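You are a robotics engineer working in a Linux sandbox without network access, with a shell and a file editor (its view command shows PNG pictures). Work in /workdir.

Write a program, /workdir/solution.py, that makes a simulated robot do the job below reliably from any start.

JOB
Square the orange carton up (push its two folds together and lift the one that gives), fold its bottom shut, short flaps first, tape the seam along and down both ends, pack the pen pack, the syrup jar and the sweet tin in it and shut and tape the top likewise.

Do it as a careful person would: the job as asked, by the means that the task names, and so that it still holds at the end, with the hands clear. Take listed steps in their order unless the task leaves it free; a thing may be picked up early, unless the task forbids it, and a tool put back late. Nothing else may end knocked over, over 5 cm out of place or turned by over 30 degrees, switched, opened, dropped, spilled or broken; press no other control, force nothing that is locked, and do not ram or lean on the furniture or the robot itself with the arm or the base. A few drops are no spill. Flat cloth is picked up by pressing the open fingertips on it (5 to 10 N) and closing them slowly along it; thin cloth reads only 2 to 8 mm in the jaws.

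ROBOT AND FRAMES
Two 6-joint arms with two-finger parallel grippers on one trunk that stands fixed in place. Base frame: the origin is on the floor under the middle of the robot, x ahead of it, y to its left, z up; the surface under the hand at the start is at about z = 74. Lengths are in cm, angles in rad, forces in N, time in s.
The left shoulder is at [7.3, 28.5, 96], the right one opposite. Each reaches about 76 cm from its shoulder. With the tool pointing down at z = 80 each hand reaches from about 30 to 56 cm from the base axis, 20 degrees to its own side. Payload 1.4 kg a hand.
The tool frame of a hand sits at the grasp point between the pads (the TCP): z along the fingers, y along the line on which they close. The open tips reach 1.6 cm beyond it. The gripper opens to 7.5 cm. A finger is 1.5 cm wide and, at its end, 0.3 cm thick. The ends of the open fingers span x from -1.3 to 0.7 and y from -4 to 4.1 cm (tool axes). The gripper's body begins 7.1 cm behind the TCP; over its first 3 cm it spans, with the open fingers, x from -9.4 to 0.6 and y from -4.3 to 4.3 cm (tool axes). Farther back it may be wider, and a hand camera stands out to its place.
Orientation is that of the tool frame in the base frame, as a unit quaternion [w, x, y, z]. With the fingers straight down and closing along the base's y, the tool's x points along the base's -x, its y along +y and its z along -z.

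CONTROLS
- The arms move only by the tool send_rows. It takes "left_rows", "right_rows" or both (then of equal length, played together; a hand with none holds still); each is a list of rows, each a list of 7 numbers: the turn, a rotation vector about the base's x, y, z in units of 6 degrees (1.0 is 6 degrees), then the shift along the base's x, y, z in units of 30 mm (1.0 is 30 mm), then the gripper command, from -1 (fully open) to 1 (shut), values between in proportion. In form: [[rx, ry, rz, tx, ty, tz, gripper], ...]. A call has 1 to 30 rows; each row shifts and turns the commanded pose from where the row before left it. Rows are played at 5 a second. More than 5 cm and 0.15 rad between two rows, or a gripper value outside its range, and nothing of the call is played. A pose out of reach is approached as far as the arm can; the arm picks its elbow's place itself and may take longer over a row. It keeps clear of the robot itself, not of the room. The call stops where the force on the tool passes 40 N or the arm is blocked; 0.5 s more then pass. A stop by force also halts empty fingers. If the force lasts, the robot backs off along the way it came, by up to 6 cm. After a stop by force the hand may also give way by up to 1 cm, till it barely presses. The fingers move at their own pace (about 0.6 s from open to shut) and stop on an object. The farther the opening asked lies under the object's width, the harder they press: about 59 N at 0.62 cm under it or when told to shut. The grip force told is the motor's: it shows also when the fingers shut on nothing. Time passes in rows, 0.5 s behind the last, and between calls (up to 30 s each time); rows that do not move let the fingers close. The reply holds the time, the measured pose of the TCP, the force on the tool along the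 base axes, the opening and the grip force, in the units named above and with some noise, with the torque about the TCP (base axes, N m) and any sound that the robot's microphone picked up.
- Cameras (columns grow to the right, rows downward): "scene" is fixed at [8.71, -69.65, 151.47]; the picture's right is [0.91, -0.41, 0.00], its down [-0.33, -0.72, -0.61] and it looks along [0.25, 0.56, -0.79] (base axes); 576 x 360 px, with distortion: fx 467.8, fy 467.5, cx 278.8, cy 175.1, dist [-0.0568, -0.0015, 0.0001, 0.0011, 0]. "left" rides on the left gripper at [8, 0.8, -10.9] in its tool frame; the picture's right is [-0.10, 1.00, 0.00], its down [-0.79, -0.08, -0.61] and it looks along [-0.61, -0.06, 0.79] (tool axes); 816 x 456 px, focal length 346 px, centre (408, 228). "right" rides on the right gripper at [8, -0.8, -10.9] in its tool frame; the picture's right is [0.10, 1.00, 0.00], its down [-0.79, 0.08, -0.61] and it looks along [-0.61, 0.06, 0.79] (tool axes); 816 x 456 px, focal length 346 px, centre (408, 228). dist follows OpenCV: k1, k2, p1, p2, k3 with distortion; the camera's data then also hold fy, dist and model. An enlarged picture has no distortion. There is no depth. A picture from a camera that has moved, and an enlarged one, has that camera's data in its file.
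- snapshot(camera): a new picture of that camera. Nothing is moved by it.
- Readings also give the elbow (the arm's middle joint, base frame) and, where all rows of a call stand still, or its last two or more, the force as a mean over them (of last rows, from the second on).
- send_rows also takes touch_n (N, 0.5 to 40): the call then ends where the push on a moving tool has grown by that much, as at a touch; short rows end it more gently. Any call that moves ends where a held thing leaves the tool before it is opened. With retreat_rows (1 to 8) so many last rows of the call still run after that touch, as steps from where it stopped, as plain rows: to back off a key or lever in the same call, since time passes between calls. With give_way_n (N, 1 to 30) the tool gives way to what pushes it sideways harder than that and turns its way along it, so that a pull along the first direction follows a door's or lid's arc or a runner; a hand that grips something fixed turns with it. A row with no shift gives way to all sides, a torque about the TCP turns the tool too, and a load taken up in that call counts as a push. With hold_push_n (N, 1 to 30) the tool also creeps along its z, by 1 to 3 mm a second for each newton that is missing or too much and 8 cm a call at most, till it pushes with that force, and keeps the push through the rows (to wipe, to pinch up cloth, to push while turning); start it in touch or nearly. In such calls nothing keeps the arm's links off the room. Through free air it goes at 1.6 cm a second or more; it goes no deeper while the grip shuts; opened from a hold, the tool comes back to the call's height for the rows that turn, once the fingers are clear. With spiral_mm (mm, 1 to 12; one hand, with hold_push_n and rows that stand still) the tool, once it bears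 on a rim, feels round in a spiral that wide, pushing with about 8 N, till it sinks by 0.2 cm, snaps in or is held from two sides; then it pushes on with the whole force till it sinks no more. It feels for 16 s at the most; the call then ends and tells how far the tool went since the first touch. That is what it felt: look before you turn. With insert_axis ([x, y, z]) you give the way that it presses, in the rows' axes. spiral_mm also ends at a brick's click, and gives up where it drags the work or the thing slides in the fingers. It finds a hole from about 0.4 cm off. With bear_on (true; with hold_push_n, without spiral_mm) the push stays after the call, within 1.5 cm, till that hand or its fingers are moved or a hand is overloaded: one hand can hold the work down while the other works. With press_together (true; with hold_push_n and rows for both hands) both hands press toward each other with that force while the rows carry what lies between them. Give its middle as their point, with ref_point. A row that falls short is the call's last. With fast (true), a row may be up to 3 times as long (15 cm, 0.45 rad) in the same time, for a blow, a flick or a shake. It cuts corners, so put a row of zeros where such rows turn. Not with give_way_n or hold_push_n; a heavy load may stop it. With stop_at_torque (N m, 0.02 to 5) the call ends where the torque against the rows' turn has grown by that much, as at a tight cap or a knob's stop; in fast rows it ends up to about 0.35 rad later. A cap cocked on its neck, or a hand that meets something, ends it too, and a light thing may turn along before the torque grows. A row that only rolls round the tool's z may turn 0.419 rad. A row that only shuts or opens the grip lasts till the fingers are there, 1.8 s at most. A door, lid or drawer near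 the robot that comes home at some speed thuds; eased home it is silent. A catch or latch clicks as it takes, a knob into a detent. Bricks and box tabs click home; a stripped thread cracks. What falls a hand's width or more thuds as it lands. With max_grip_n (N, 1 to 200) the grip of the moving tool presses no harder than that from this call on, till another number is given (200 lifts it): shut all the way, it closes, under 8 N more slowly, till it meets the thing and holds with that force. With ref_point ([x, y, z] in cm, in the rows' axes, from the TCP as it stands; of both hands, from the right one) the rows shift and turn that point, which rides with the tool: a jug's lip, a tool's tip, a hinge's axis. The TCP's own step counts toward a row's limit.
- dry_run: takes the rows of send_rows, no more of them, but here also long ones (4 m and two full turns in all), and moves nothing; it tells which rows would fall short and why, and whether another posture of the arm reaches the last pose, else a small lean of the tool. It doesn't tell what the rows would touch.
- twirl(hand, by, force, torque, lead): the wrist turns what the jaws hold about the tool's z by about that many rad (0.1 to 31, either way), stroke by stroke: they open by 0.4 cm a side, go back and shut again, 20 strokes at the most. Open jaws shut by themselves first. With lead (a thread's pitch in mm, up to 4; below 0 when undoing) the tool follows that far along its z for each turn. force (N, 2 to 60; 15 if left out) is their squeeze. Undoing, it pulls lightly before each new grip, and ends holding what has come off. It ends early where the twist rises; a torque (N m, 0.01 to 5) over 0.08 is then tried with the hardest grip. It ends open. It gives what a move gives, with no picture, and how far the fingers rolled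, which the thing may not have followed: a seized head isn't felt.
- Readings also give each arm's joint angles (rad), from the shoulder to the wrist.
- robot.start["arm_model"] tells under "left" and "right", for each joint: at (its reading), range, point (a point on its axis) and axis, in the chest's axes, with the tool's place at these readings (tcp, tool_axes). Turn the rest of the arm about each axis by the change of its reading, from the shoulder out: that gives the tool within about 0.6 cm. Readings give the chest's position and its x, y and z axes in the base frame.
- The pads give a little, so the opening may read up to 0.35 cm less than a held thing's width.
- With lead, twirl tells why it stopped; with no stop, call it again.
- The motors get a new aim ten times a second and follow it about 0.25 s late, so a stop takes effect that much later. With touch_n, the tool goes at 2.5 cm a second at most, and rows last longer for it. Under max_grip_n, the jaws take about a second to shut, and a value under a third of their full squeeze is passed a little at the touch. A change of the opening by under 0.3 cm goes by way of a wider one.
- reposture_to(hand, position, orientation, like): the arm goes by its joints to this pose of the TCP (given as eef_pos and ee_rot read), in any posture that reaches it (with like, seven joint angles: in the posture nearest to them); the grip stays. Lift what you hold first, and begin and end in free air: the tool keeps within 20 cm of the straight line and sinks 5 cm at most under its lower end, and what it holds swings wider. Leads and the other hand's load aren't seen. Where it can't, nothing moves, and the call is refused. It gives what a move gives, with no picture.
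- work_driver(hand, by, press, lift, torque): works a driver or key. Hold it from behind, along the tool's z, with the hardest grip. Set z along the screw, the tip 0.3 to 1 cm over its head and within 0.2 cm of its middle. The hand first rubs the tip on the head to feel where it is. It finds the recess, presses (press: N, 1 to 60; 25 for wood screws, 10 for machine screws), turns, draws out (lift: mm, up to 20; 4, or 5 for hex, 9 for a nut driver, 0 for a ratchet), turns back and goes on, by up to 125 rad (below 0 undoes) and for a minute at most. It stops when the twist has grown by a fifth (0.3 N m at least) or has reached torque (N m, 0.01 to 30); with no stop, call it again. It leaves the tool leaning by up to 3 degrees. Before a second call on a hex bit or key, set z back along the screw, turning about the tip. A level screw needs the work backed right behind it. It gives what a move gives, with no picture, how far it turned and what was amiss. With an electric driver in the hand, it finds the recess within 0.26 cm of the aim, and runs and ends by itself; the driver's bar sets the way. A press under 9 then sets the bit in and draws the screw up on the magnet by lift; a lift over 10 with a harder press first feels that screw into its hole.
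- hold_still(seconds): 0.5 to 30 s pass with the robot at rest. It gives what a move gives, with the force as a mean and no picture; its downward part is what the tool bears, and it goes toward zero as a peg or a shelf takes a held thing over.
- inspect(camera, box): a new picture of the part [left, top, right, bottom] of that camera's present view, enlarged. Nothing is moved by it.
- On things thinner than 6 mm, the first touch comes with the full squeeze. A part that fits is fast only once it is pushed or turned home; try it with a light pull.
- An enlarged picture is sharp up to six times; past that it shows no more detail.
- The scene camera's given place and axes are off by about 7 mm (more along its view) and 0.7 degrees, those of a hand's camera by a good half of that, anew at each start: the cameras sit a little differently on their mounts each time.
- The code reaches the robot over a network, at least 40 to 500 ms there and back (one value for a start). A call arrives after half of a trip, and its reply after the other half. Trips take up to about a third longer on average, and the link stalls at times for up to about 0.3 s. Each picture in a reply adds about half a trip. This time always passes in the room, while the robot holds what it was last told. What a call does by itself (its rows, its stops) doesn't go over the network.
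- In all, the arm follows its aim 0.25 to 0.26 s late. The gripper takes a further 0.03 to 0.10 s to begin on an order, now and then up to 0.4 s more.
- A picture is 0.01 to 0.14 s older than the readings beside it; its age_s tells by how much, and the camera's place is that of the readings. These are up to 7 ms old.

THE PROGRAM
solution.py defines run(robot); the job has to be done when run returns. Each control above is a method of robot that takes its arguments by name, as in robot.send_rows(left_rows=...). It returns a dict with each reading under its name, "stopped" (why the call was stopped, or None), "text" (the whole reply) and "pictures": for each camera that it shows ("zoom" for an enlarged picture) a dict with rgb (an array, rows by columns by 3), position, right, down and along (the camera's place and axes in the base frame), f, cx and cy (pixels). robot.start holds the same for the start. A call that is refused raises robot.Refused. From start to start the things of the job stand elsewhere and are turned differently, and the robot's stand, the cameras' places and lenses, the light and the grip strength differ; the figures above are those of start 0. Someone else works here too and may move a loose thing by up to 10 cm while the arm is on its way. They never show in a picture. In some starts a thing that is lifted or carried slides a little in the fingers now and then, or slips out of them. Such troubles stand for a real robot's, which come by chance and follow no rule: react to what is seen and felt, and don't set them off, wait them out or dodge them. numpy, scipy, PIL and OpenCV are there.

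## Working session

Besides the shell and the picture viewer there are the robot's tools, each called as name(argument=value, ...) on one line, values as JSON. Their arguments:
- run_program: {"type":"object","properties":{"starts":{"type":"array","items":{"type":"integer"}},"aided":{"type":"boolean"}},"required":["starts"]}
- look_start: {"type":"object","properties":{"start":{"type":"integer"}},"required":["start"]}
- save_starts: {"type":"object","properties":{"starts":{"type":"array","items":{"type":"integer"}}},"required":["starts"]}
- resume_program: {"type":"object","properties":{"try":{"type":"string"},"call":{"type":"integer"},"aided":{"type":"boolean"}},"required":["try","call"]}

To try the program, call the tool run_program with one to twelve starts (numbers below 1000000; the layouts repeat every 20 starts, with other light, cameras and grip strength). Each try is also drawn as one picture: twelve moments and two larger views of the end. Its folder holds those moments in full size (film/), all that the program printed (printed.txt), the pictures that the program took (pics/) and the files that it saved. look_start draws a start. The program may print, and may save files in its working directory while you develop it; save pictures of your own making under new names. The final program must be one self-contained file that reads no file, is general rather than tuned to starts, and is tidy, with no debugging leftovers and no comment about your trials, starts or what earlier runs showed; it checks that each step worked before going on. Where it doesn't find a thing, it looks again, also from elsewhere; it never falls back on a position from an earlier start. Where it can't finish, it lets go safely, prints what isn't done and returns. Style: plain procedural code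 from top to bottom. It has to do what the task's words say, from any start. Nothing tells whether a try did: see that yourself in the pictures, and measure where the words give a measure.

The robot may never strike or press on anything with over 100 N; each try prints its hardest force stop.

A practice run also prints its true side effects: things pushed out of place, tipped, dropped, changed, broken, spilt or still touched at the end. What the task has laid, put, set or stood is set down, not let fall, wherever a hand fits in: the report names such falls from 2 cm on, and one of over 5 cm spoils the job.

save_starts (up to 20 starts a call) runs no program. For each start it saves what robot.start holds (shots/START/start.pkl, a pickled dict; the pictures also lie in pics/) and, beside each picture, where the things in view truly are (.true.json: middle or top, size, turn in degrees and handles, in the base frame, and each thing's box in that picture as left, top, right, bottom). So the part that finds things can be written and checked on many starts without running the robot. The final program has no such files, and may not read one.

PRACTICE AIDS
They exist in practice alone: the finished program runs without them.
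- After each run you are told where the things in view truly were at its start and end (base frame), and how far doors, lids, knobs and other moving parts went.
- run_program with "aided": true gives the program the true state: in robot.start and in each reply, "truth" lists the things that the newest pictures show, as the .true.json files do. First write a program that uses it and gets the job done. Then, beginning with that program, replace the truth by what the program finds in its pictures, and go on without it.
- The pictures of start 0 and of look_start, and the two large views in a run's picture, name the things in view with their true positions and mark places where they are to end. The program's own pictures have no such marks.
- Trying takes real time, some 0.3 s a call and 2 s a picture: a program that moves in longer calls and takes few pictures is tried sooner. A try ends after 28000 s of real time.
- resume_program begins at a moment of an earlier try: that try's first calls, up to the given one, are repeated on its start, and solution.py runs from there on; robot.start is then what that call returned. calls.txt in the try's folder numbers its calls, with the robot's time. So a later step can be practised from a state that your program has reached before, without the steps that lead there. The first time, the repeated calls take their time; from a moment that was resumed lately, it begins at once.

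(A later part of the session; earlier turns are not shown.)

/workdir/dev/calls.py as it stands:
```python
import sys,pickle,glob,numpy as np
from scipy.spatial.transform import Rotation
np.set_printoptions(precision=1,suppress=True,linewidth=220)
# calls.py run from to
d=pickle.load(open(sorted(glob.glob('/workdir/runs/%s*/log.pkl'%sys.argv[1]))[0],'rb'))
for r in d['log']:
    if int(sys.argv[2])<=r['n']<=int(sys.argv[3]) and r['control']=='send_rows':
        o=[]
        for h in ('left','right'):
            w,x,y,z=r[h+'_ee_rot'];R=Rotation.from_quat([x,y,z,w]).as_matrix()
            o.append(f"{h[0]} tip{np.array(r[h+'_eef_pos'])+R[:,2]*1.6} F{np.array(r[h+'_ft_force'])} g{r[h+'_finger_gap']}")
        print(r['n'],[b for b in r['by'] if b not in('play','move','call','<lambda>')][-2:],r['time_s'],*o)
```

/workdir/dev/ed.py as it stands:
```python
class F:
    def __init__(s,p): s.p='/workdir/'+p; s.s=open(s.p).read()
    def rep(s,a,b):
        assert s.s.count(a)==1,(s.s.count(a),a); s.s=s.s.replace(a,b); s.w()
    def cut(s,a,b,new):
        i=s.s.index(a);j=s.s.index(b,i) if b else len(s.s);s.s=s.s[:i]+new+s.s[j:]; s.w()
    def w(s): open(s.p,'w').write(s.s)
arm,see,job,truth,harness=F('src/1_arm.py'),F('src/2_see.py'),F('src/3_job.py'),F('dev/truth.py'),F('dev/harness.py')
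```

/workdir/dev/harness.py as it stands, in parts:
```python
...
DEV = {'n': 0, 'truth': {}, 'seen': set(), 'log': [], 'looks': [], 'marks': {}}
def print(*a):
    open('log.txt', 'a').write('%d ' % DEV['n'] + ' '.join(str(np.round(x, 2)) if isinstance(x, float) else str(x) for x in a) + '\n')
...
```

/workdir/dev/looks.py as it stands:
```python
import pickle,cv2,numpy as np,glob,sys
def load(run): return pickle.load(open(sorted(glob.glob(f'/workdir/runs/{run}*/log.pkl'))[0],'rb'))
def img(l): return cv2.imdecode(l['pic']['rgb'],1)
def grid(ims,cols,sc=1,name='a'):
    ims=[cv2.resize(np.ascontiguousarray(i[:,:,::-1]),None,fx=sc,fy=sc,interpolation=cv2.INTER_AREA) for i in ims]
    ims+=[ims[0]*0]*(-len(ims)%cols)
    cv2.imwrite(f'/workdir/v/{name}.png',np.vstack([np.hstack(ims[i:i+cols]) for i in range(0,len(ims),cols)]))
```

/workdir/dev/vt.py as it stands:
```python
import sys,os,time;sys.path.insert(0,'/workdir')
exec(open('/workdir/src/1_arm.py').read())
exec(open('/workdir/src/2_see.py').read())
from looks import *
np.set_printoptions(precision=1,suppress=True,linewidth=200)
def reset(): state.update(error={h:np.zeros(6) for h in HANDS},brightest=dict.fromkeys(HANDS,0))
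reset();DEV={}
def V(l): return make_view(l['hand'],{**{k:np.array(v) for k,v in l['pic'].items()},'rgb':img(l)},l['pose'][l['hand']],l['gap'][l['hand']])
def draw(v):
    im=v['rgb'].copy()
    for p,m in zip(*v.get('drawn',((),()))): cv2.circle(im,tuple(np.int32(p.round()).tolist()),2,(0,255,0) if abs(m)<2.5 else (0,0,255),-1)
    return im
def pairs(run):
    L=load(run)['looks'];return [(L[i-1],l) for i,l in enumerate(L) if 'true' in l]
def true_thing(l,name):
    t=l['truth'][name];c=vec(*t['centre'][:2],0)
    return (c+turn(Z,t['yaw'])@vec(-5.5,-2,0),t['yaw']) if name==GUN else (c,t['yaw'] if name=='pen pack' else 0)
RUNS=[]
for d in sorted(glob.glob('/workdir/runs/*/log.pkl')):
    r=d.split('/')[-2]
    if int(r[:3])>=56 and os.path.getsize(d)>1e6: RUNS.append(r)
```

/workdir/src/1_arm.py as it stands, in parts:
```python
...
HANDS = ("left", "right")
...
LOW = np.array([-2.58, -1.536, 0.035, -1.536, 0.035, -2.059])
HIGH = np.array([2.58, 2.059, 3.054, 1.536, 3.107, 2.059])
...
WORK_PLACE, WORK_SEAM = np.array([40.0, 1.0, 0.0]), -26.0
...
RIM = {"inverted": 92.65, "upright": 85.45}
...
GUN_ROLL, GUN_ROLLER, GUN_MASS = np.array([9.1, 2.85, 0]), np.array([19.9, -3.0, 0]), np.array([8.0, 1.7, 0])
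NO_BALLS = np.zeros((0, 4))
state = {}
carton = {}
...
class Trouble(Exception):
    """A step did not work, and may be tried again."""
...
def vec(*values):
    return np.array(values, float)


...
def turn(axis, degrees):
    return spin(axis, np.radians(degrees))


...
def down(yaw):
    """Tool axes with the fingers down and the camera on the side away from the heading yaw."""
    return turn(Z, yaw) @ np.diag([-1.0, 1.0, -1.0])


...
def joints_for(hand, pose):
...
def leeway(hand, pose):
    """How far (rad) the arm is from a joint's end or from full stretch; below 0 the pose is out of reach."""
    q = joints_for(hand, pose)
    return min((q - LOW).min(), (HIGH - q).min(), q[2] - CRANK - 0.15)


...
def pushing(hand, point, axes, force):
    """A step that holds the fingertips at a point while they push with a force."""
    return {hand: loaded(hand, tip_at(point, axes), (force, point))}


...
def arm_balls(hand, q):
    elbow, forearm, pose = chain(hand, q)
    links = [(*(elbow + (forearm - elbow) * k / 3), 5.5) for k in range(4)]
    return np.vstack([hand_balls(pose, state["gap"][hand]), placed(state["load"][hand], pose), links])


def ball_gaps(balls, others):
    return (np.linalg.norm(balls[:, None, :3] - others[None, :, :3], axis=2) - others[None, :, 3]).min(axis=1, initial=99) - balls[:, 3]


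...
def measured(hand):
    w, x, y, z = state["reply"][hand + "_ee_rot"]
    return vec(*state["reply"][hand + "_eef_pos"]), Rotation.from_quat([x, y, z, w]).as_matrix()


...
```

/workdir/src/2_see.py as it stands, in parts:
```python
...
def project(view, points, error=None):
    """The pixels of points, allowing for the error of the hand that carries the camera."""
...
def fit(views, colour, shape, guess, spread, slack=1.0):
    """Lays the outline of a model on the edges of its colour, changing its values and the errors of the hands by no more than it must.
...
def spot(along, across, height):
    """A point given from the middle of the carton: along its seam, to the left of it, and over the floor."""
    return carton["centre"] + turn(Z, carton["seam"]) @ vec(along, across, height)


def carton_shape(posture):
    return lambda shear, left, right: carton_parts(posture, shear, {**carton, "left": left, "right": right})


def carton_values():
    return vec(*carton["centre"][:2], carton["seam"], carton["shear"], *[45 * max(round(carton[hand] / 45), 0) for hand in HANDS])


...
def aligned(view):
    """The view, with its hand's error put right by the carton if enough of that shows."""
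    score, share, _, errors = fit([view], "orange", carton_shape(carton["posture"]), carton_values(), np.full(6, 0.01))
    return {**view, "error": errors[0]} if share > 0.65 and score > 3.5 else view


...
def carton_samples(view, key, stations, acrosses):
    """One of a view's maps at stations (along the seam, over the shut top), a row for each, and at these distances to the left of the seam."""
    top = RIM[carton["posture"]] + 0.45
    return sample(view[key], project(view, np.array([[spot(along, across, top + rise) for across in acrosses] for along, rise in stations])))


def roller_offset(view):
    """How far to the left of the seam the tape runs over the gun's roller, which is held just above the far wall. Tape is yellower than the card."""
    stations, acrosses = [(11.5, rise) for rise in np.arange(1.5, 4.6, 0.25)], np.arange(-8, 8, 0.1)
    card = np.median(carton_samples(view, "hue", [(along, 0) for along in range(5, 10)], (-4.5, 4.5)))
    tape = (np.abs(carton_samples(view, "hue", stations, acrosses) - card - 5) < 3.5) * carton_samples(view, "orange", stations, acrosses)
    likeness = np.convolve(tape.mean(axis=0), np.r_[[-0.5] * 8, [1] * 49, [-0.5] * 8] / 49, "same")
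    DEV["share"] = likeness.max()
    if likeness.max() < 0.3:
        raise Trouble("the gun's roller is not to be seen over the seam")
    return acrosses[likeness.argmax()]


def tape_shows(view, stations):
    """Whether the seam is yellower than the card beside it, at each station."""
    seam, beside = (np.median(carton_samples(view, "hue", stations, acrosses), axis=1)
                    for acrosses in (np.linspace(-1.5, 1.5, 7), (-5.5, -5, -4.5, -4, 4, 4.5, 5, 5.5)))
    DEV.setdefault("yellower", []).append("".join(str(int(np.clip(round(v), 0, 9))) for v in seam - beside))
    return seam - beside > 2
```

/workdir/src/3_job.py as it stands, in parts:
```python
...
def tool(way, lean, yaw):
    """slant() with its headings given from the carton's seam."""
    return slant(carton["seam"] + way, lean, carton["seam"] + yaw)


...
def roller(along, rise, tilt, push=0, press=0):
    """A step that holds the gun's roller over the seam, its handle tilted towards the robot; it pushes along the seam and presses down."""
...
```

View /workdir/v/a.png

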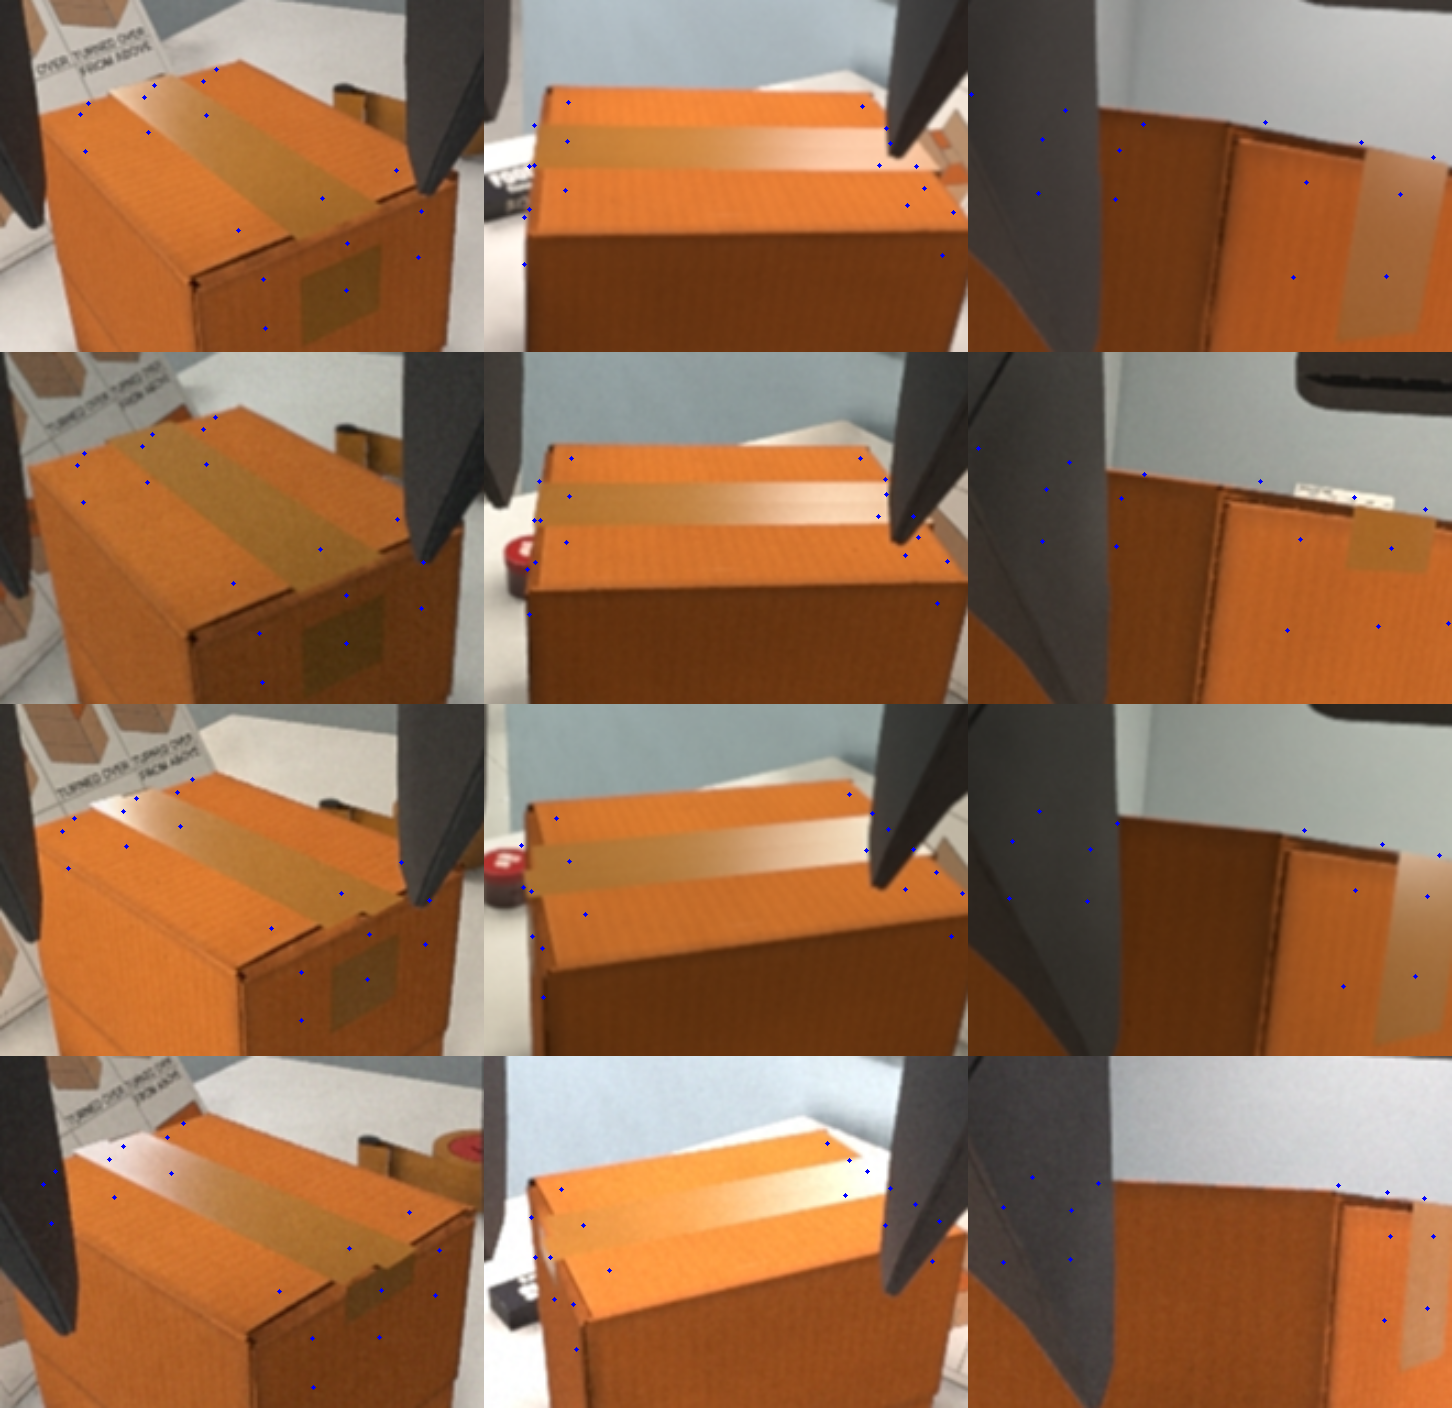

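```bash
cd /workdir && cat > dev/vroll.py <<'E'
from vt import *
GUN_GRIP = turn(Y, -15) @ down(180)
for a in sys.argv[1:]:
    r,n=a.split(':');n=int(n);d=load(r)
    l=[l for l in d['looks'] if l['kind']=='tape' and l['n']<n][-1];carton.update(l['carton']);T=turn(Z,carton['seam'])
    txt=[x.split() for x in open(glob.glob(f'/workdir/runs/{r}*/log.txt')[0])]
    ro=vec(19.9,-3,[float(x[2]) for x in txt if x[1]=='roller' and int(x[0])==l['n']][0]);s=f'{r} off {ro[2]}: '
    e=[k['true'] for k in d['looks'] if 'true' in k and k['n']>l['n']][0];b=[k['true'] for k in d['looks'] if 'true' in k and k['n']<l['n']][-1]
    s+=f"true before {((b['centre']-carton['centre'])@T)[:2]} {b['seam']-carton['seam']:.0f} after {((e['centre']-carton['centre'])@T)[:2]} {e['seam']-carton['seam']:.0f}\n"
    for c in d['log']:
        if l['n']<c['n']<n and c['control']=='send_rows' and ('roll' in c['by'] or c.get('heard')):
            state['reply']=c;p,ax=measured('right');q=(p+ax@GUN_GRIP.T@ro-spot(0,0,RIM[carton['posture']]+.45))@T;F=vec(*c['right_ft_force'])@T
            s+='%.1f,%.1f,%.1f F%d,%d'%(*q,F[0],F[2])+' '+''.join(w[0].upper() for w in c.get('heard','').split(', ') if w)+'|'
    print(s)
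E
./py dev/vroll.py 074_start21:270 074_start42:239 074_start43:300 074_start44:244 074_start44:416 074_start39:247
```

```text
074_start21 off -1.16: true before [-0.6  0.4] 0 after [-0.2  0.6] 1
14.2,0.0,1.5 F1,-1 |13.9,-0.1,-5.5 F0,-2 |11.5,-0.1,-5.7 F7,0 |10.2,-0.3,-5.8 F6,-2 R|10.1,-0.1,-5.9 F9,-2 |10.1,-0.0,-3.8 F7,-7 R|10.0,-0.1,-1.7 F6,-7 R|7.1,0.3,0.8 F4,0 |7.0,-0.3,0.0 F-3,-4 R|7.2,0.2,-0.0 F4,5 |5.5,0.1,-0.1 F3,4 R|1.2,0.2,-0.2 F2,2 R|-2.5,0.1,-0.2 F2,5 RR|-6.6,-0.1,-0.1 F1,2 R|-11.9,-2.5,-3.3 F0,0 RS|-14.3,2.1,-2.8 F0,-1 |-13.2,0.6,-3.7 F-3,-2 |-10.7,-1.0,-2.9 F-4,-2 |-10.1,0.3,-3.3 F-10,-4 R|-10.2,0.7,-4.9 F-7,-1 R|-10.3,0.5,-7.7 F-6,-1 |-16.1,-0.4,5.7 F0,-9 S|
074_start42 off -0.82: true before [-0.7  0.5] -0 after [-0.6  0.7] 3
14.1,0.1,1.1 F5,0 |14.1,0.0,-5.2 F2,0 |11.6,-0.1,-5.5 F5,0 |10.8,-0.2,-5.7 F2,-7 |10.7,-0.1,-5.7 F9,-3 |10.5,-0.0,-3.7 F6,-5 |10.2,0.0,-1.7 F8,-5 |7.6,0.2,3.0 F5,1 R|7.5,0.1,0.7 F1,-1 |7.1,-0.7,-0.1 F2,4 |7.5,0.0,-0.2 F0,3 R|5.7,0.5,-0.3 F1,-1 R|1.1,0.2,-0.3 F2,3 R|-2.4,0.1,-0.4 F1,1 R|-6.5,0.1,-0.4 F1,2 RR|-11.4,-2.7,-3.5 F1,-1 RS|-14.3,1.7,-3.1 F0,-2 |-12.8,0.6,-3.4 F-5,-2 |-10.2,-0.9,-2.8 F-3,-4 R|-10.0,0.8,-3.2 F-9,-3 |-10.0,0.8,-4.9 F-7,-2 R|-10.1,0.5,-7.8 F-8,-2 |-15.9,-0.4,5.9 F0,-11 S|
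074_start43 off -1.4: true before [-0.6  0.2] 0 after [0.3 0.2] 3
14.3,0.1,1.2 F1,-1 |14.1,-0.0,-5.6 F1,-2 |11.6,0.0,-5.6 F2,-2 |10.8,-0.1,-5.7 F0,-7 R|10.7,-0.1,-5.7 F12,0 |10.7,-0.4,-4.0 F6,-5 R|10.7,-0.4,-1.8 F2,-10 R|7.9,0.5,0.7 F2,-1 |7.8,0.0,0.1 F-2,-1 R|8.1,0.3,0.0 F3,4 |6.4,0.1,-0.0 F3,3 R|1.8,0.2,-0.0 F1,3 R|-1.9,0.0,-0.0 F2,4 RR|-6.0,-0.1,-0.1 F1,1 R|-12.3,-3.0,-3.3 F-2,0 R|-13.8,1.5,-0.6 F2,-5 S|-14.1,1.8,-3.5 F1,-4 |-12.5,0.8,-3.7 F0,0 |-10.6,-0.6,-3.1 F-4,-3 R|-9.7,-0.1,-3.2 F-7,-3 |-9.7,0.9,-5.1 F-7,-1 |-9.8,0.5,-7.9 F-3,0 |-15.7,-0.1,5.5 F-2,-9 S|
074_start44 off -1.28: true before [ 0.1 -0.1] -0 after [ 1.3 -0.1] 6
14.6,0.1,1.6 F-2,-4 |14.4,0.0,-5.6 F7,0 |12.8,-0.1,-5.2 F5,-3 |12.0,-0.1,-5.2 F0,-7 R|12.0,-0.1,-5.2 F1,-5 |12.0,-0.3,-3.2 F8,-2 R|11.9,-0.3,-1.2 F3,-7 R|9.8,0.6,1.1 F7,1 R|9.7,0.3,0.8 F2,4 R|9.8,0.2,0.9 F2,2 |7.5,-0.3,0.9 F3,3 R|2.9,-0.1,1.0 F3,3 R|-0.7,-0.1,1.0 F5,5 R|-4.6,0.0,1.2 F2,0 RR|-9.1,0.1,1.3 F2,3 R|-12.6,-0.2,-0.5 F0,-1 |-11.6,0.4,-0.8 F-1,-4 |-10.4,-0.4,-0.6 F-6,-3 R|-9.7,-0.4,-0.6 F-4,-4 |-9.7,0.3,-2.4 F-8,2 |-9.8,0.3,-5.1 F-7,-1 |-15.5,0.1,8.8 F0,-8 S|
074_start44 off -1.47: true before [ 0.2 -0.4] -1 after [ 0.3 -0.5] -1
14.5,-0.0,1.3 F4,-1 |14.6,0.1,-5.1 F2,-2 |12.9,-0.2,-5.0 F8,0 |12.2,-0.1,-5.1 F8,-2 R|12.2,-0.1,-5.1 F2,-5 |12.1,-0.3,-3.0 F8,-2 R|12.1,-0.3,-0.8 F3,-6 R|10.1,0.7,1.5 F2,0 |9.9,0.2,1.3 F2,5 R|9.8,-0.1,1.3 F-5,-3 |7.5,-0.3,1.3 F2,1 R|3.0,0.1,1.4 F0,2 R|-0.5,-0.1,1.5 F4,5 R|-4.8,0.0,1.6 F2,4 RR|-8.8,0.0,1.8 F1,4 R|-12.4,-0.0,0.1 F-1,-5 |-11.6,0.4,-0.1 F-4,-1 |-11.1,0.2,-0.0 F-11,-1 R|-11.1,0.2,-0.1 F-5,-2 |-11.1,-0.0,-1.7 F-5,-1 R|-11.2,0.0,-4.7 F-4,-1 R|-17.2,-0.2,9.5 F1,-12 S|
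074_start39 off 0.74: true before [ 0.  -0.4] -0 after [ 0.6 -0.3] 2
14.2,0.0,1.0 F-6,-9 |14.3,0.1,-5.4 F1,-1 |12.4,0.2,-5.2 F6,-1 |11.6,0.0,-5.2 F5,-3 R|11.6,0.0,-5.2 F6,-2 |11.4,-0.4,-3.8 F5,-9 R|11.2,-0.3,-1.5 F6,-6 R|8.8,0.6,1.0 F3,0 |8.8,0.3,0.8 F1,3 R|8.8,0.1,0.8 F2,3 |6.4,-0.3,0.8 F2,1 R|2.2,-0.1,0.8 F2,2 R|-1.2,0.0,0.8 F1,3 R|-5.5,-0.1,0.8 F2,2 RR|-10.0,-0.2,0.8 F1,4 R|-13.4,0.2,-0.6 F1,0 |-11.8,-0.0,-0.9 F-2,-3 |-11.2,-0.2,-0.7 F-4,-4 R|-10.5,-0.2,-0.8 F-5,-3 |-10.5,0.3,-2.5 F-6,-1 R|-10.5,0.3,-5.2 F-6,-1 R|-16.2,0.3,8.6 F0,-8 S|
```

```bash
cd /workdir && cat > /tmp/g.py <<'E'
from vt import *
ims=[]
for r,ns in(('074_start42',(500,561)),('074_start43',(175,200)),('074_start44',(183,220))):
    reset();L=load(r)['looks']
    for l in L[:8]: V(l)
    for l in L:
        if l['kind']=='tape' and ns[0]<l['n']<=ns[1]:
            carton.update(l['carton']);state['error']=l['error'];v=aligned(V(l));im=draw(v);top=RIM[carton['posture']]+.45
            for p in project(v,np.array([spot(a,c,top+z) for a,z in[(5,0),(9,0),(11.5,1.5),(11.5,4.5)] for c in(-4.5,4.5)])): cv2.circle(im,tuple(np.int32(p).tolist()),3,(0,255,255),-1)
            ims.append(im[::-1,::-1][:330,100:700]);print(l['n'],v['error'])
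grid(ims,2)
E
./py /tmp/g.py; ./lg 074_start42 'gun|roller|upr|grip|far wall|top' 495 562; ./lg 074_start43 'gun|roller|inv|grip|!|sight' 355 370
```

```text
512 [-2.4 -1.7 -2.  -1.  -0.3 -0.3]
561 [-1.9 -1.9 -1.2 -0.7 -0.6 -0.4]
206 [-2.6  1.8 -2.1 -0.9  0.8  1.2]
#### 074_start42
499 upr [38.3 1.6] se-31 sh-1 fa90 ne90 le51 ri48 up0.97 E[0.5 -0.2] -0 -1|#10@499|501 gun 35,-50,49 .64 E0.8|504 grip tape gun 2.23|512 roller -1.39 0.43|519 far wall 2 [-2.5 0.3 0. ]|524 top 5 [-2.5 0.9 -1.2]|530 top end 10 [-2.5 2.5 -2.5]|542 gun 36,-51,50 .86 E1.3|545 upr [38.1 1.1] se-32 sh-1 fa90 ne90 le81 ri85 up0.95 E[0.6 -0.6] -1 -1|550 gun 35,-51,50 .75 E0.7|553 grip tape gun 2.23|561 T: tape seam: guns roller is not to be seen over seam.|
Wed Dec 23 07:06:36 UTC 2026
#### 074_start43
357 inv [41.5 0.5] se-22 sh2 fa90 ne90 le91 ri91 in0.91 E[0.6 -0.3] 1 -1|362 gun 35,-50,50 .74 E0.5|365 grip tape gun 2.26|366 ! [travel, move, move, play] {stopped: stopped in row 2 (right hand): force on tool passed its limit at 40 N |367 EXC Defeat(several tries to tape seam failed) [experiment:1514, steps:1491, tape_seam:1369, attempt:1311]|
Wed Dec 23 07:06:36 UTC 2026
```

View /workdir/v/a.png

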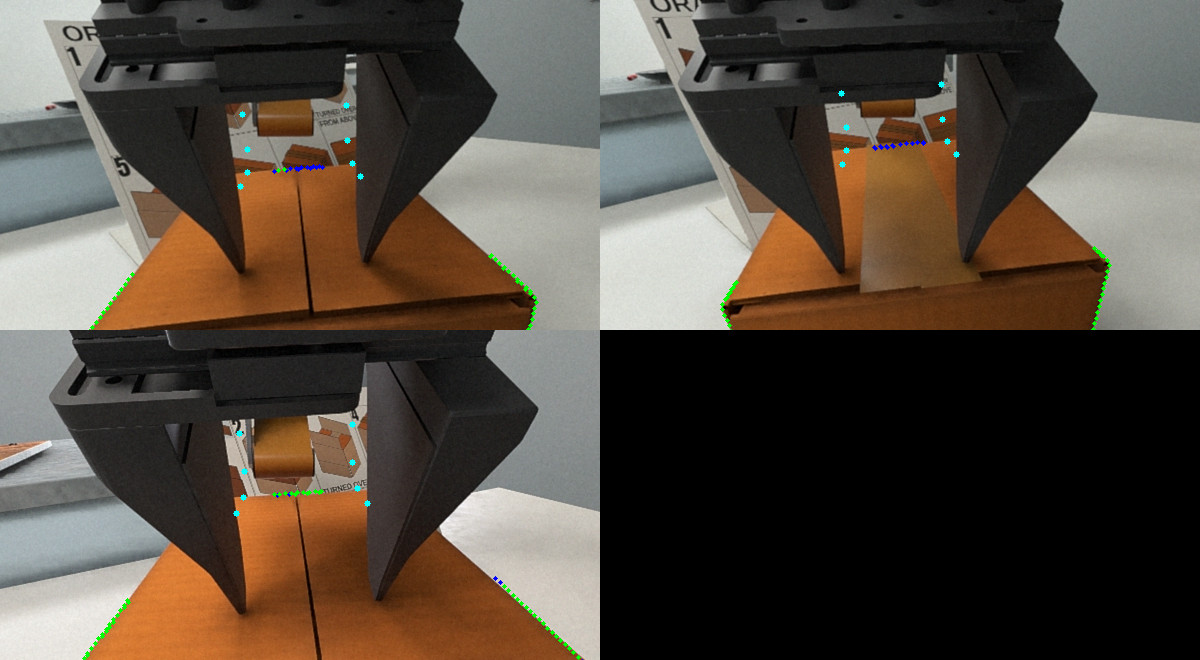

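```bash
cd /workdir && cat > /tmp/f.py <<'E'
from vt import *
exec(open('/workdir/src/3_job.py').read())
state.update(gap=dict.fromkeys(HANDS,0),load=dict.fromkeys(HANDS,NO_BALLS),roller=GUN_ROLLER,trim=np.zeros(3))
np.set_printoptions(precision=2)
W=lambda p:p[0]+p[1]@vec(-4.6,0,-17.4)
for post in('inverted','upright'):
  for c,s in(((40,1),-26),((38,1.6),-31),((38,1),-22),((42,0),-22),((42,1),-31)):
    carton.update(posture=post,centre=vec(*c,0),seam=s);o=[]
    for a in((14.5,-6.5,8),(11.9,2.9,8),(-6,.8,48,0,6),(-11,2,48),(-13,0,48),(-13,0,42),(-13,-7.3,48),(-14.5,-6,35),(-17,-5,15),(-17,8,12)):
        p=roller(*a)['right'];q=joints_for('right',p);m=np.minimum(q-LOW,HIGH-q);o.append('%d:%.2f/%.0f'%(m.argmin()+1,leeway('right',p),W(p)[0]))
    print(post[:3],c,s,*o)
carton.update(posture='upright',centre=WORK_PLACE,seam=-26)
for post in RIM:
  carton['posture']=post
  for al,ac in((1,5.7),(3,3),(4,0),(6,0),(6,3)):
    pl=pushing("left", spot(al, ac, RIM[post]), tool(-60, 50, 15), Z * -25)['left'];ql=joints_for('left',pl)
    print(al,ac,'%.2f'%leeway('left',pl),[round(ball_gaps(arm_balls('left',ql),arm_balls('right',joints_for('right',roller(*a)['right']))).min(),1).item() for a in((-6,.8,48),(-11,-1,48,6),(-11,-7,48,6),(-17,-5,15))])
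E
./py /tmp/f.py; ./py dev/calls.py 074_start43 363 366;  ./py dev/calls.py 074_start42 530 531
```

```text
inv (40, 1) -26 5:0.76/45 5:0.81/42 3:0.84/10 5:0.89/6 5:0.84/4 5:0.92/6 3:0.74/4 3:0.82/7 3:0.90/14 4:1.19/15
inv (38, 1.6) -31 5:0.88/41 5:0.93/39 5:0.91/8 5:0.75/4 5:0.70/2 5:0.78/4 5:0.70/2 5:0.84/5 3:0.98/11 5:1.12/13
inv (38, 1) -22 5:0.71/44 5:0.75/42 3:0.77/9 3:0.90/4 5:0.83/2 3:0.89/4 3:0.65/2 3:0.74/6 3:0.84/12 4:1.21/13
inv (42, 0) -22 5:0.66/48 5:0.70/45 3:0.75/13 3:0.86/8 3:0.82/6 3:0.86/8 3:0.60/6 3:0.72/10 3:0.85/16 4:1.22/17
inv (42, 1) -31 5:0.84/45 5:0.88/42 3:0.93/12 5:0.87/8 5:0.82/6 5:0.90/8 5:0.82/6 3:0.93/9 3:0.99/15 4:1.10/16
upr (40, 1) -26 5:0.76/45 5:0.81/43 3:0.63/10 3:0.75/6 3:0.74/4 3:0.75/6 4:0.55/4 3:0.64/7 3:0.67/14 3:1.13/15
upr (38, 1.6) -31 5:0.88/42 5:0.93/39 3:0.74/8 5:0.75/4 5:0.70/2 5:0.78/4 4:0.66/2 3:0.77/5 3:0.76/11 5:1.18/13
upr (38, 1) -22 5:0.71/45 5:0.75/42 3:0.55/9 3:0.67/4 3:0.65/2 3:0.67/4 3:0.52/2 3:0.55/6 3:0.60/12 3:1.07/13
upr (42, 0) -22 5:0.66/49 5:0.70/46 3:0.53/13 3:0.63/8 3:0.61/6 3:0.63/8 4:0.47/6 3:0.52/10 3:0.61/16 3:1.09/17
upr (42, 1) -31 5:0.84/46 5:0.88/43 3:0.73/12 5:0.87/8 5:0.82/6 3:0.87/8 4:0.60/6 3:0.76/9 3:0.77/15 3:1.21/17
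1 5.7 0.77 [8.7, 10.3, 12.5, 8.3]
3 3 0.78 [7.2, 8.7, 10.8, 6.8]
4 0 0.81 [5.5, 7.0, 9.2, 5.1]
6 0 0.76 [5.6, 7.2, 9.1, 5.1]
6 3 0.71 [6.8, 8.3, 10.7, 6.3]
1 5.7 1.02 [9.2, 11.7, 13.5, 9.0]
3 3 1.02 [7.5, 10.1, 12.5, 7.4]
4 0 1.05 [5.7, 8.3, 11.4, 5.6]
6 0 1.00 [5.9, 8.4, 11.5, 5.8]
6 3 0.95 [7.8, 10.1, 12.9, 7.7]
363 ['tape', 'take'] 709.7 l tip[ 25.5  22.  104.1] F[ 0.1  1.1 -1.2] g7.51 r tip[ 35.5 -49.8  77.2] F[ 0.1 -0.1  0.8] g7.51
364 ['tape', 'take'] 710.7 l tip[ 25.5  22.  104.1] F[ 0.4  0.5 -0.9] g7.51 r tip[ 35.6 -49.7  75.3] F[-0.3 -0.9  2.9] g7.51
365 ['take', 'set_fingers'] 712.2 l tip[ 25.5  22.  104.1] F[-0.4  0.7 -1.6] g7.51 r tip[ 35.5 -49.6  75.4] F[ 0.4 -1.7  1.5] g2.26
366 ['hold_long_flaps', 'travel'] 713.1 l tip[ 25.8  21.7 104.2] F[-0.4  0.4 -0.5] g7.51 r tip[ 35.4 -49.6  75.5] F[-1.1 -0.1  4.5] g2.18
530 ['tape', 'roll'] 1096.0 l tip[41.8  6.8 85.6] F[-0.3  0.  17.4] g0.0 r tip[ 24.1   9.  100.3] F[ 0.8 -3.1 -7.1] g2.18
531 ['step', 'tape'] 1099.7 l tip[41.8  6.8 85.6] F[ 1.6  0.3 16.8] g0.0 r tip[ 18.5  16.2 101.3] F[  7.6 -13.8  -5.2] g2.18
```

```bash
cd /workdir && ./lg 074_start25 'Trouble|pinched|inv|folded|sight' 60 200; cat > dev/vsight.py <<'E'
from vt import *
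ims=[];print_=print
for a in sys.argv[2:]:
    r,n0,n1=a.split(':');reset();L=load(r)['looks']
    for l in L[:8]: V(l)
    for l in L:
        if l['kind'] in sys.argv[1] and int(n0)<=l['n']<=int(n1):
            carton.update(l['carton']);v=V(l);look=lambda h:v;v['error']=np.zeros(6)
            s=fit([v],'orange',carton_shape(carton['posture']),carton_values(),vec(1.5,1.5,4,4,6,6));print(l['n'],l['kind'],'%.2f'%s[1],s[2]-carton_values(),s[3][0])
            ims.append(draw(v)[::-1,::-1])
grid(ims,3,.62)
E
./py dev/vsight.py sighted,crease 074_start25:60:175
```

```text
#### 074_start25
65 inv [40.4 1.5] se-19 sh-2 le-8 ri1 tu0.51 in0.97 E[0.4 0.8] 1 0|#4@65|69 sight l 0.74 [-0.7 0.8 0. ]|83 folded 4/1 8/2 12/4 16/5 21/6 29/7 38/7 46/8 51/9 54/10t 56/10t 71/9t 83/9|86 sight l 0.8 [-0.9 0.3 0. ]|88 pinched 0.91 2.5|97 inv [40.4 0.9] se-15 sh4 ne90 le-8 in0.97 E[0.4 0.9] 1 0 n50|104 inv [40.4 1.4] se-25 sh3 ne90 le-2 ri1 in0.98 E[0.1 0.8] 0 -1 n50|108 sight r 0.87 [0.5 1.9 0. ]|136 folded -2/2 9/2 19/2 27/3 30/4 33/6t 36/8t 36/10t 45/10t 48/10t 42/10t 52/10t 60/10t 67/10 69/10t 70/10t 71/10t 69/10t 71/10t 69/10t 71/10t 70/10t 71/10t 70/10t 70/10t 71/10t|139 sight r 0.53 [-0.1 1.9 0. ]|141 pinched 3.41 21.5|144 T: fold far flap: fingers did not pinch far flap.|151 inv [37.9 3.8] se-29 sh-4 fa48 ne90 le8 ri30 in0.67 E[-2.1 2.1] 1 -9 n46 f10|158 inv [40.6 1.9] se-27 sh-2 fa48 ne90 le-11 ri29 in0.80 E[-1.9 1.6] 1 -9 n46 f10|162 sight r 0.48 [0.4 2. 0. ]|190 folded -9/3 -6/5 -3/7 3/8 8/9 12/10 18/10 22/10 24/10 25/10 27/10 28/10 28/10 29/10 29/10 29/10 29/10 29/10 29/10 29/10 29/10 29/10 29/10 30/10 30/10 30/10|191 T: fold far flap: far flap stuck.|198 inv [39.5 2.1] se-32 sh-2 fa48 ne90 le-4 ri60 in0.73 E[-2. 1.6] 2 -10 n41 f18|
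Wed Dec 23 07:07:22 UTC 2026
69 sighted 0.75 [ 0.1  0.9  1.4  3.4 -0.  -0.3] [-1.8 -0.5  1.6 -0.2  0.   0. ]
86 sighted 0.81 [-0.1  0.5  1.6  1.3  0.   1.7] [-2.4 -0.9  2.5 -0.2  0.1 -0.1]
91 crease 0.80 [0.1 0.4 0.8 0.3 0.  2.5] [-2.1 -0.7  2.  -0.3  0.1 -0.3]
108 sighted 0.87 [ 0.3  0.8  2.1  0.1 -2.1 -0. ] [-1.4  3.   2.2  1.  -0.1  0.6]
139 sighted 0.53 [-0.1  1.3  1.1 -2.  -4.2  0. ] [-3.1  1.9  1.6  0.8  0.   0.6]
144 crease 0.59 [ 0.2  1.5  3.1  1.1 -6.  -0. ] [-3.   2.4  2.2  0.7  0.   0.5]
162 sighted 0.48 [ 0.4  0.8  2.8  0.  -1.3  0. ] [-1.   2.8  2.2  1.  -0.1  0.6]
```

View /workdir/v/a.png

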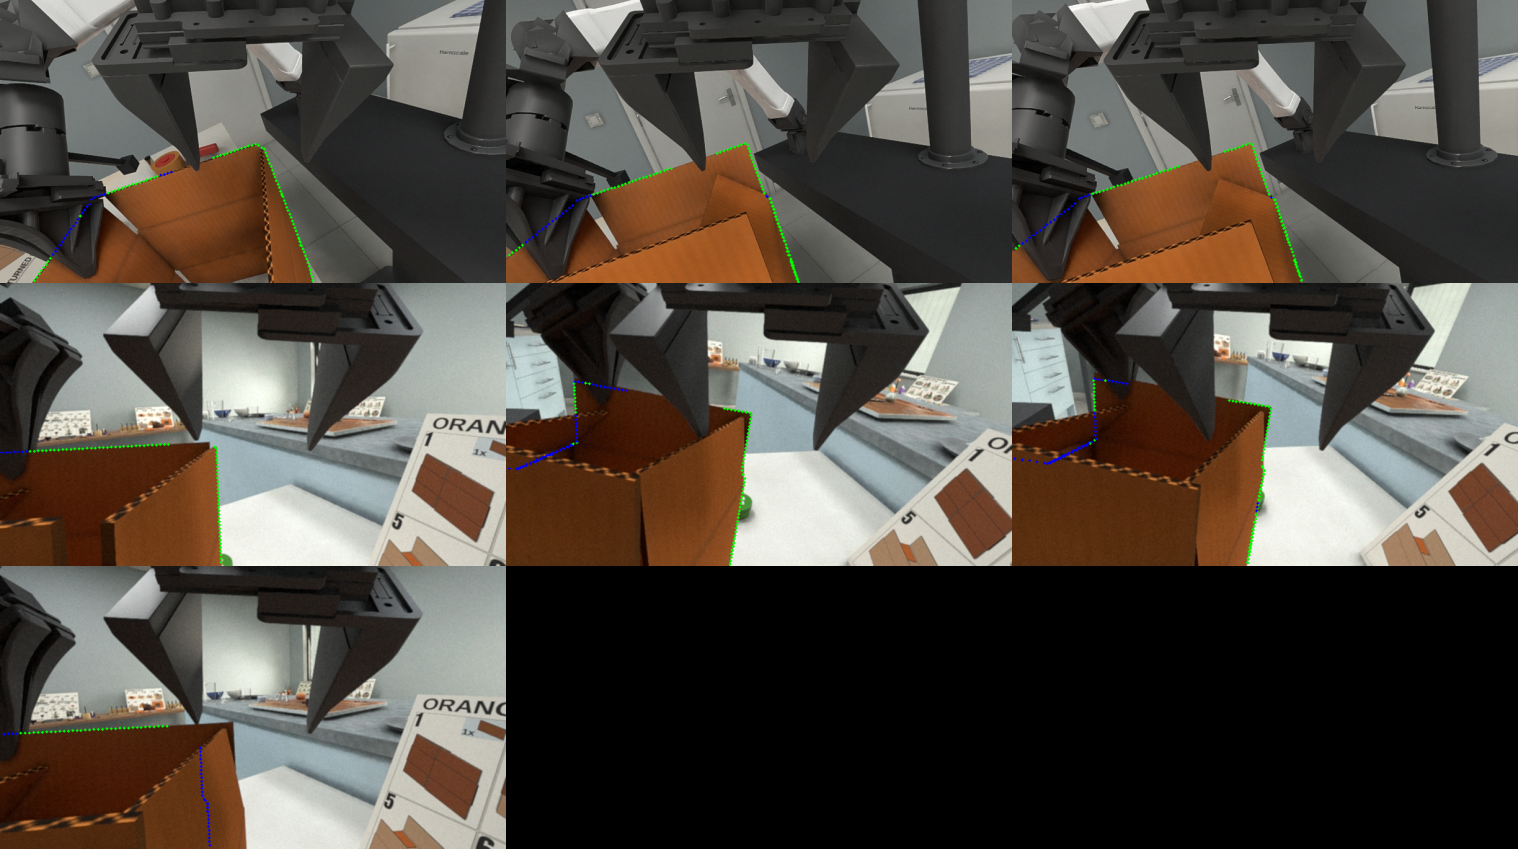

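```bash
cd /workdir && cat > /tmp/e.py <<'E'
from ed import *
see.cut('''def roller_offset''','''def tape_shows''','''def roller_seen(view):
    """Where the gun's roller hangs behind the far wall: to the left of the seam, and over the top. Its tape is yellower than the card."""
    rises, acrosses = np.arange(-2, 7, 0.1), np.arange(-8, 8, 0.1)
    hue, orange = (carton_samples(view, key, [(12, rise) for rise in rises], acrosses) for key in ("hue", "orange"))
    tape = (np.abs(hue - np.median(view["hue"][view["orange"] > 0.9]) - 5.5) < 3) * orange * (rises > -0.5)[:, None]
    pattern = np.full((29, 65), -0.5)
    pattern[6:, 8:-8] = 1
    likeness = cv2.filter2D(tape, -1, pattern / (pattern > 0).sum(), borderType=cv2.BORDER_CONSTANT)
    row, column = np.unravel_index(likeness.argmax(), likeness.shape)
    DEV["share"] = likeness.max()
    DEV["tape"] = tape
    if likeness.max() < 0.25:
        raise Trouble("the gun's roller is not to be seen over the seam")
    return vec(acrosses[column], rises[row])


''')
E
./py /tmp/e.py; cat > /tmp/g.py <<'E'
from vt import *
ims=[]
for r in [r for r in RUNS if r[:3] in('073','074')]:
    reset();L=load(r)['looks']
    for l in L[:8]: V(l)
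    for l in [l for l in L if l['kind']=='tape'][:4]:
            carton.update(l['carton']);state['error']=l['error'];v=aligned(V(l))
            try: a=roller_seen(v)
            except Trouble: a=vec(0,0)
            im=np.uint8(carton_samples(v,'rgb',[(12,z) for z in np.arange(-2,7,.1)],np.arange(-8,8,.1)));t=np.uint8(np.dstack([DEV['tape']*255]*3))
            c=int(a[0]*10+80),int(a[1]*10+20);cv2.rectangle(im,(c[0]-24,c[1]-8),(c[0]+24,c[1]+14),(0,255,255))
            im=np.vstack([t,im])[::-1,::-1].copy();cv2.putText(im,'%s %.2f'%(r[-2:],DEV['share']),(0,12),0,.45,(0,255,0));ims.append(im)
grid(ims,8,1)
E
./py /tmp/g.py
```

```text
(no output)
```

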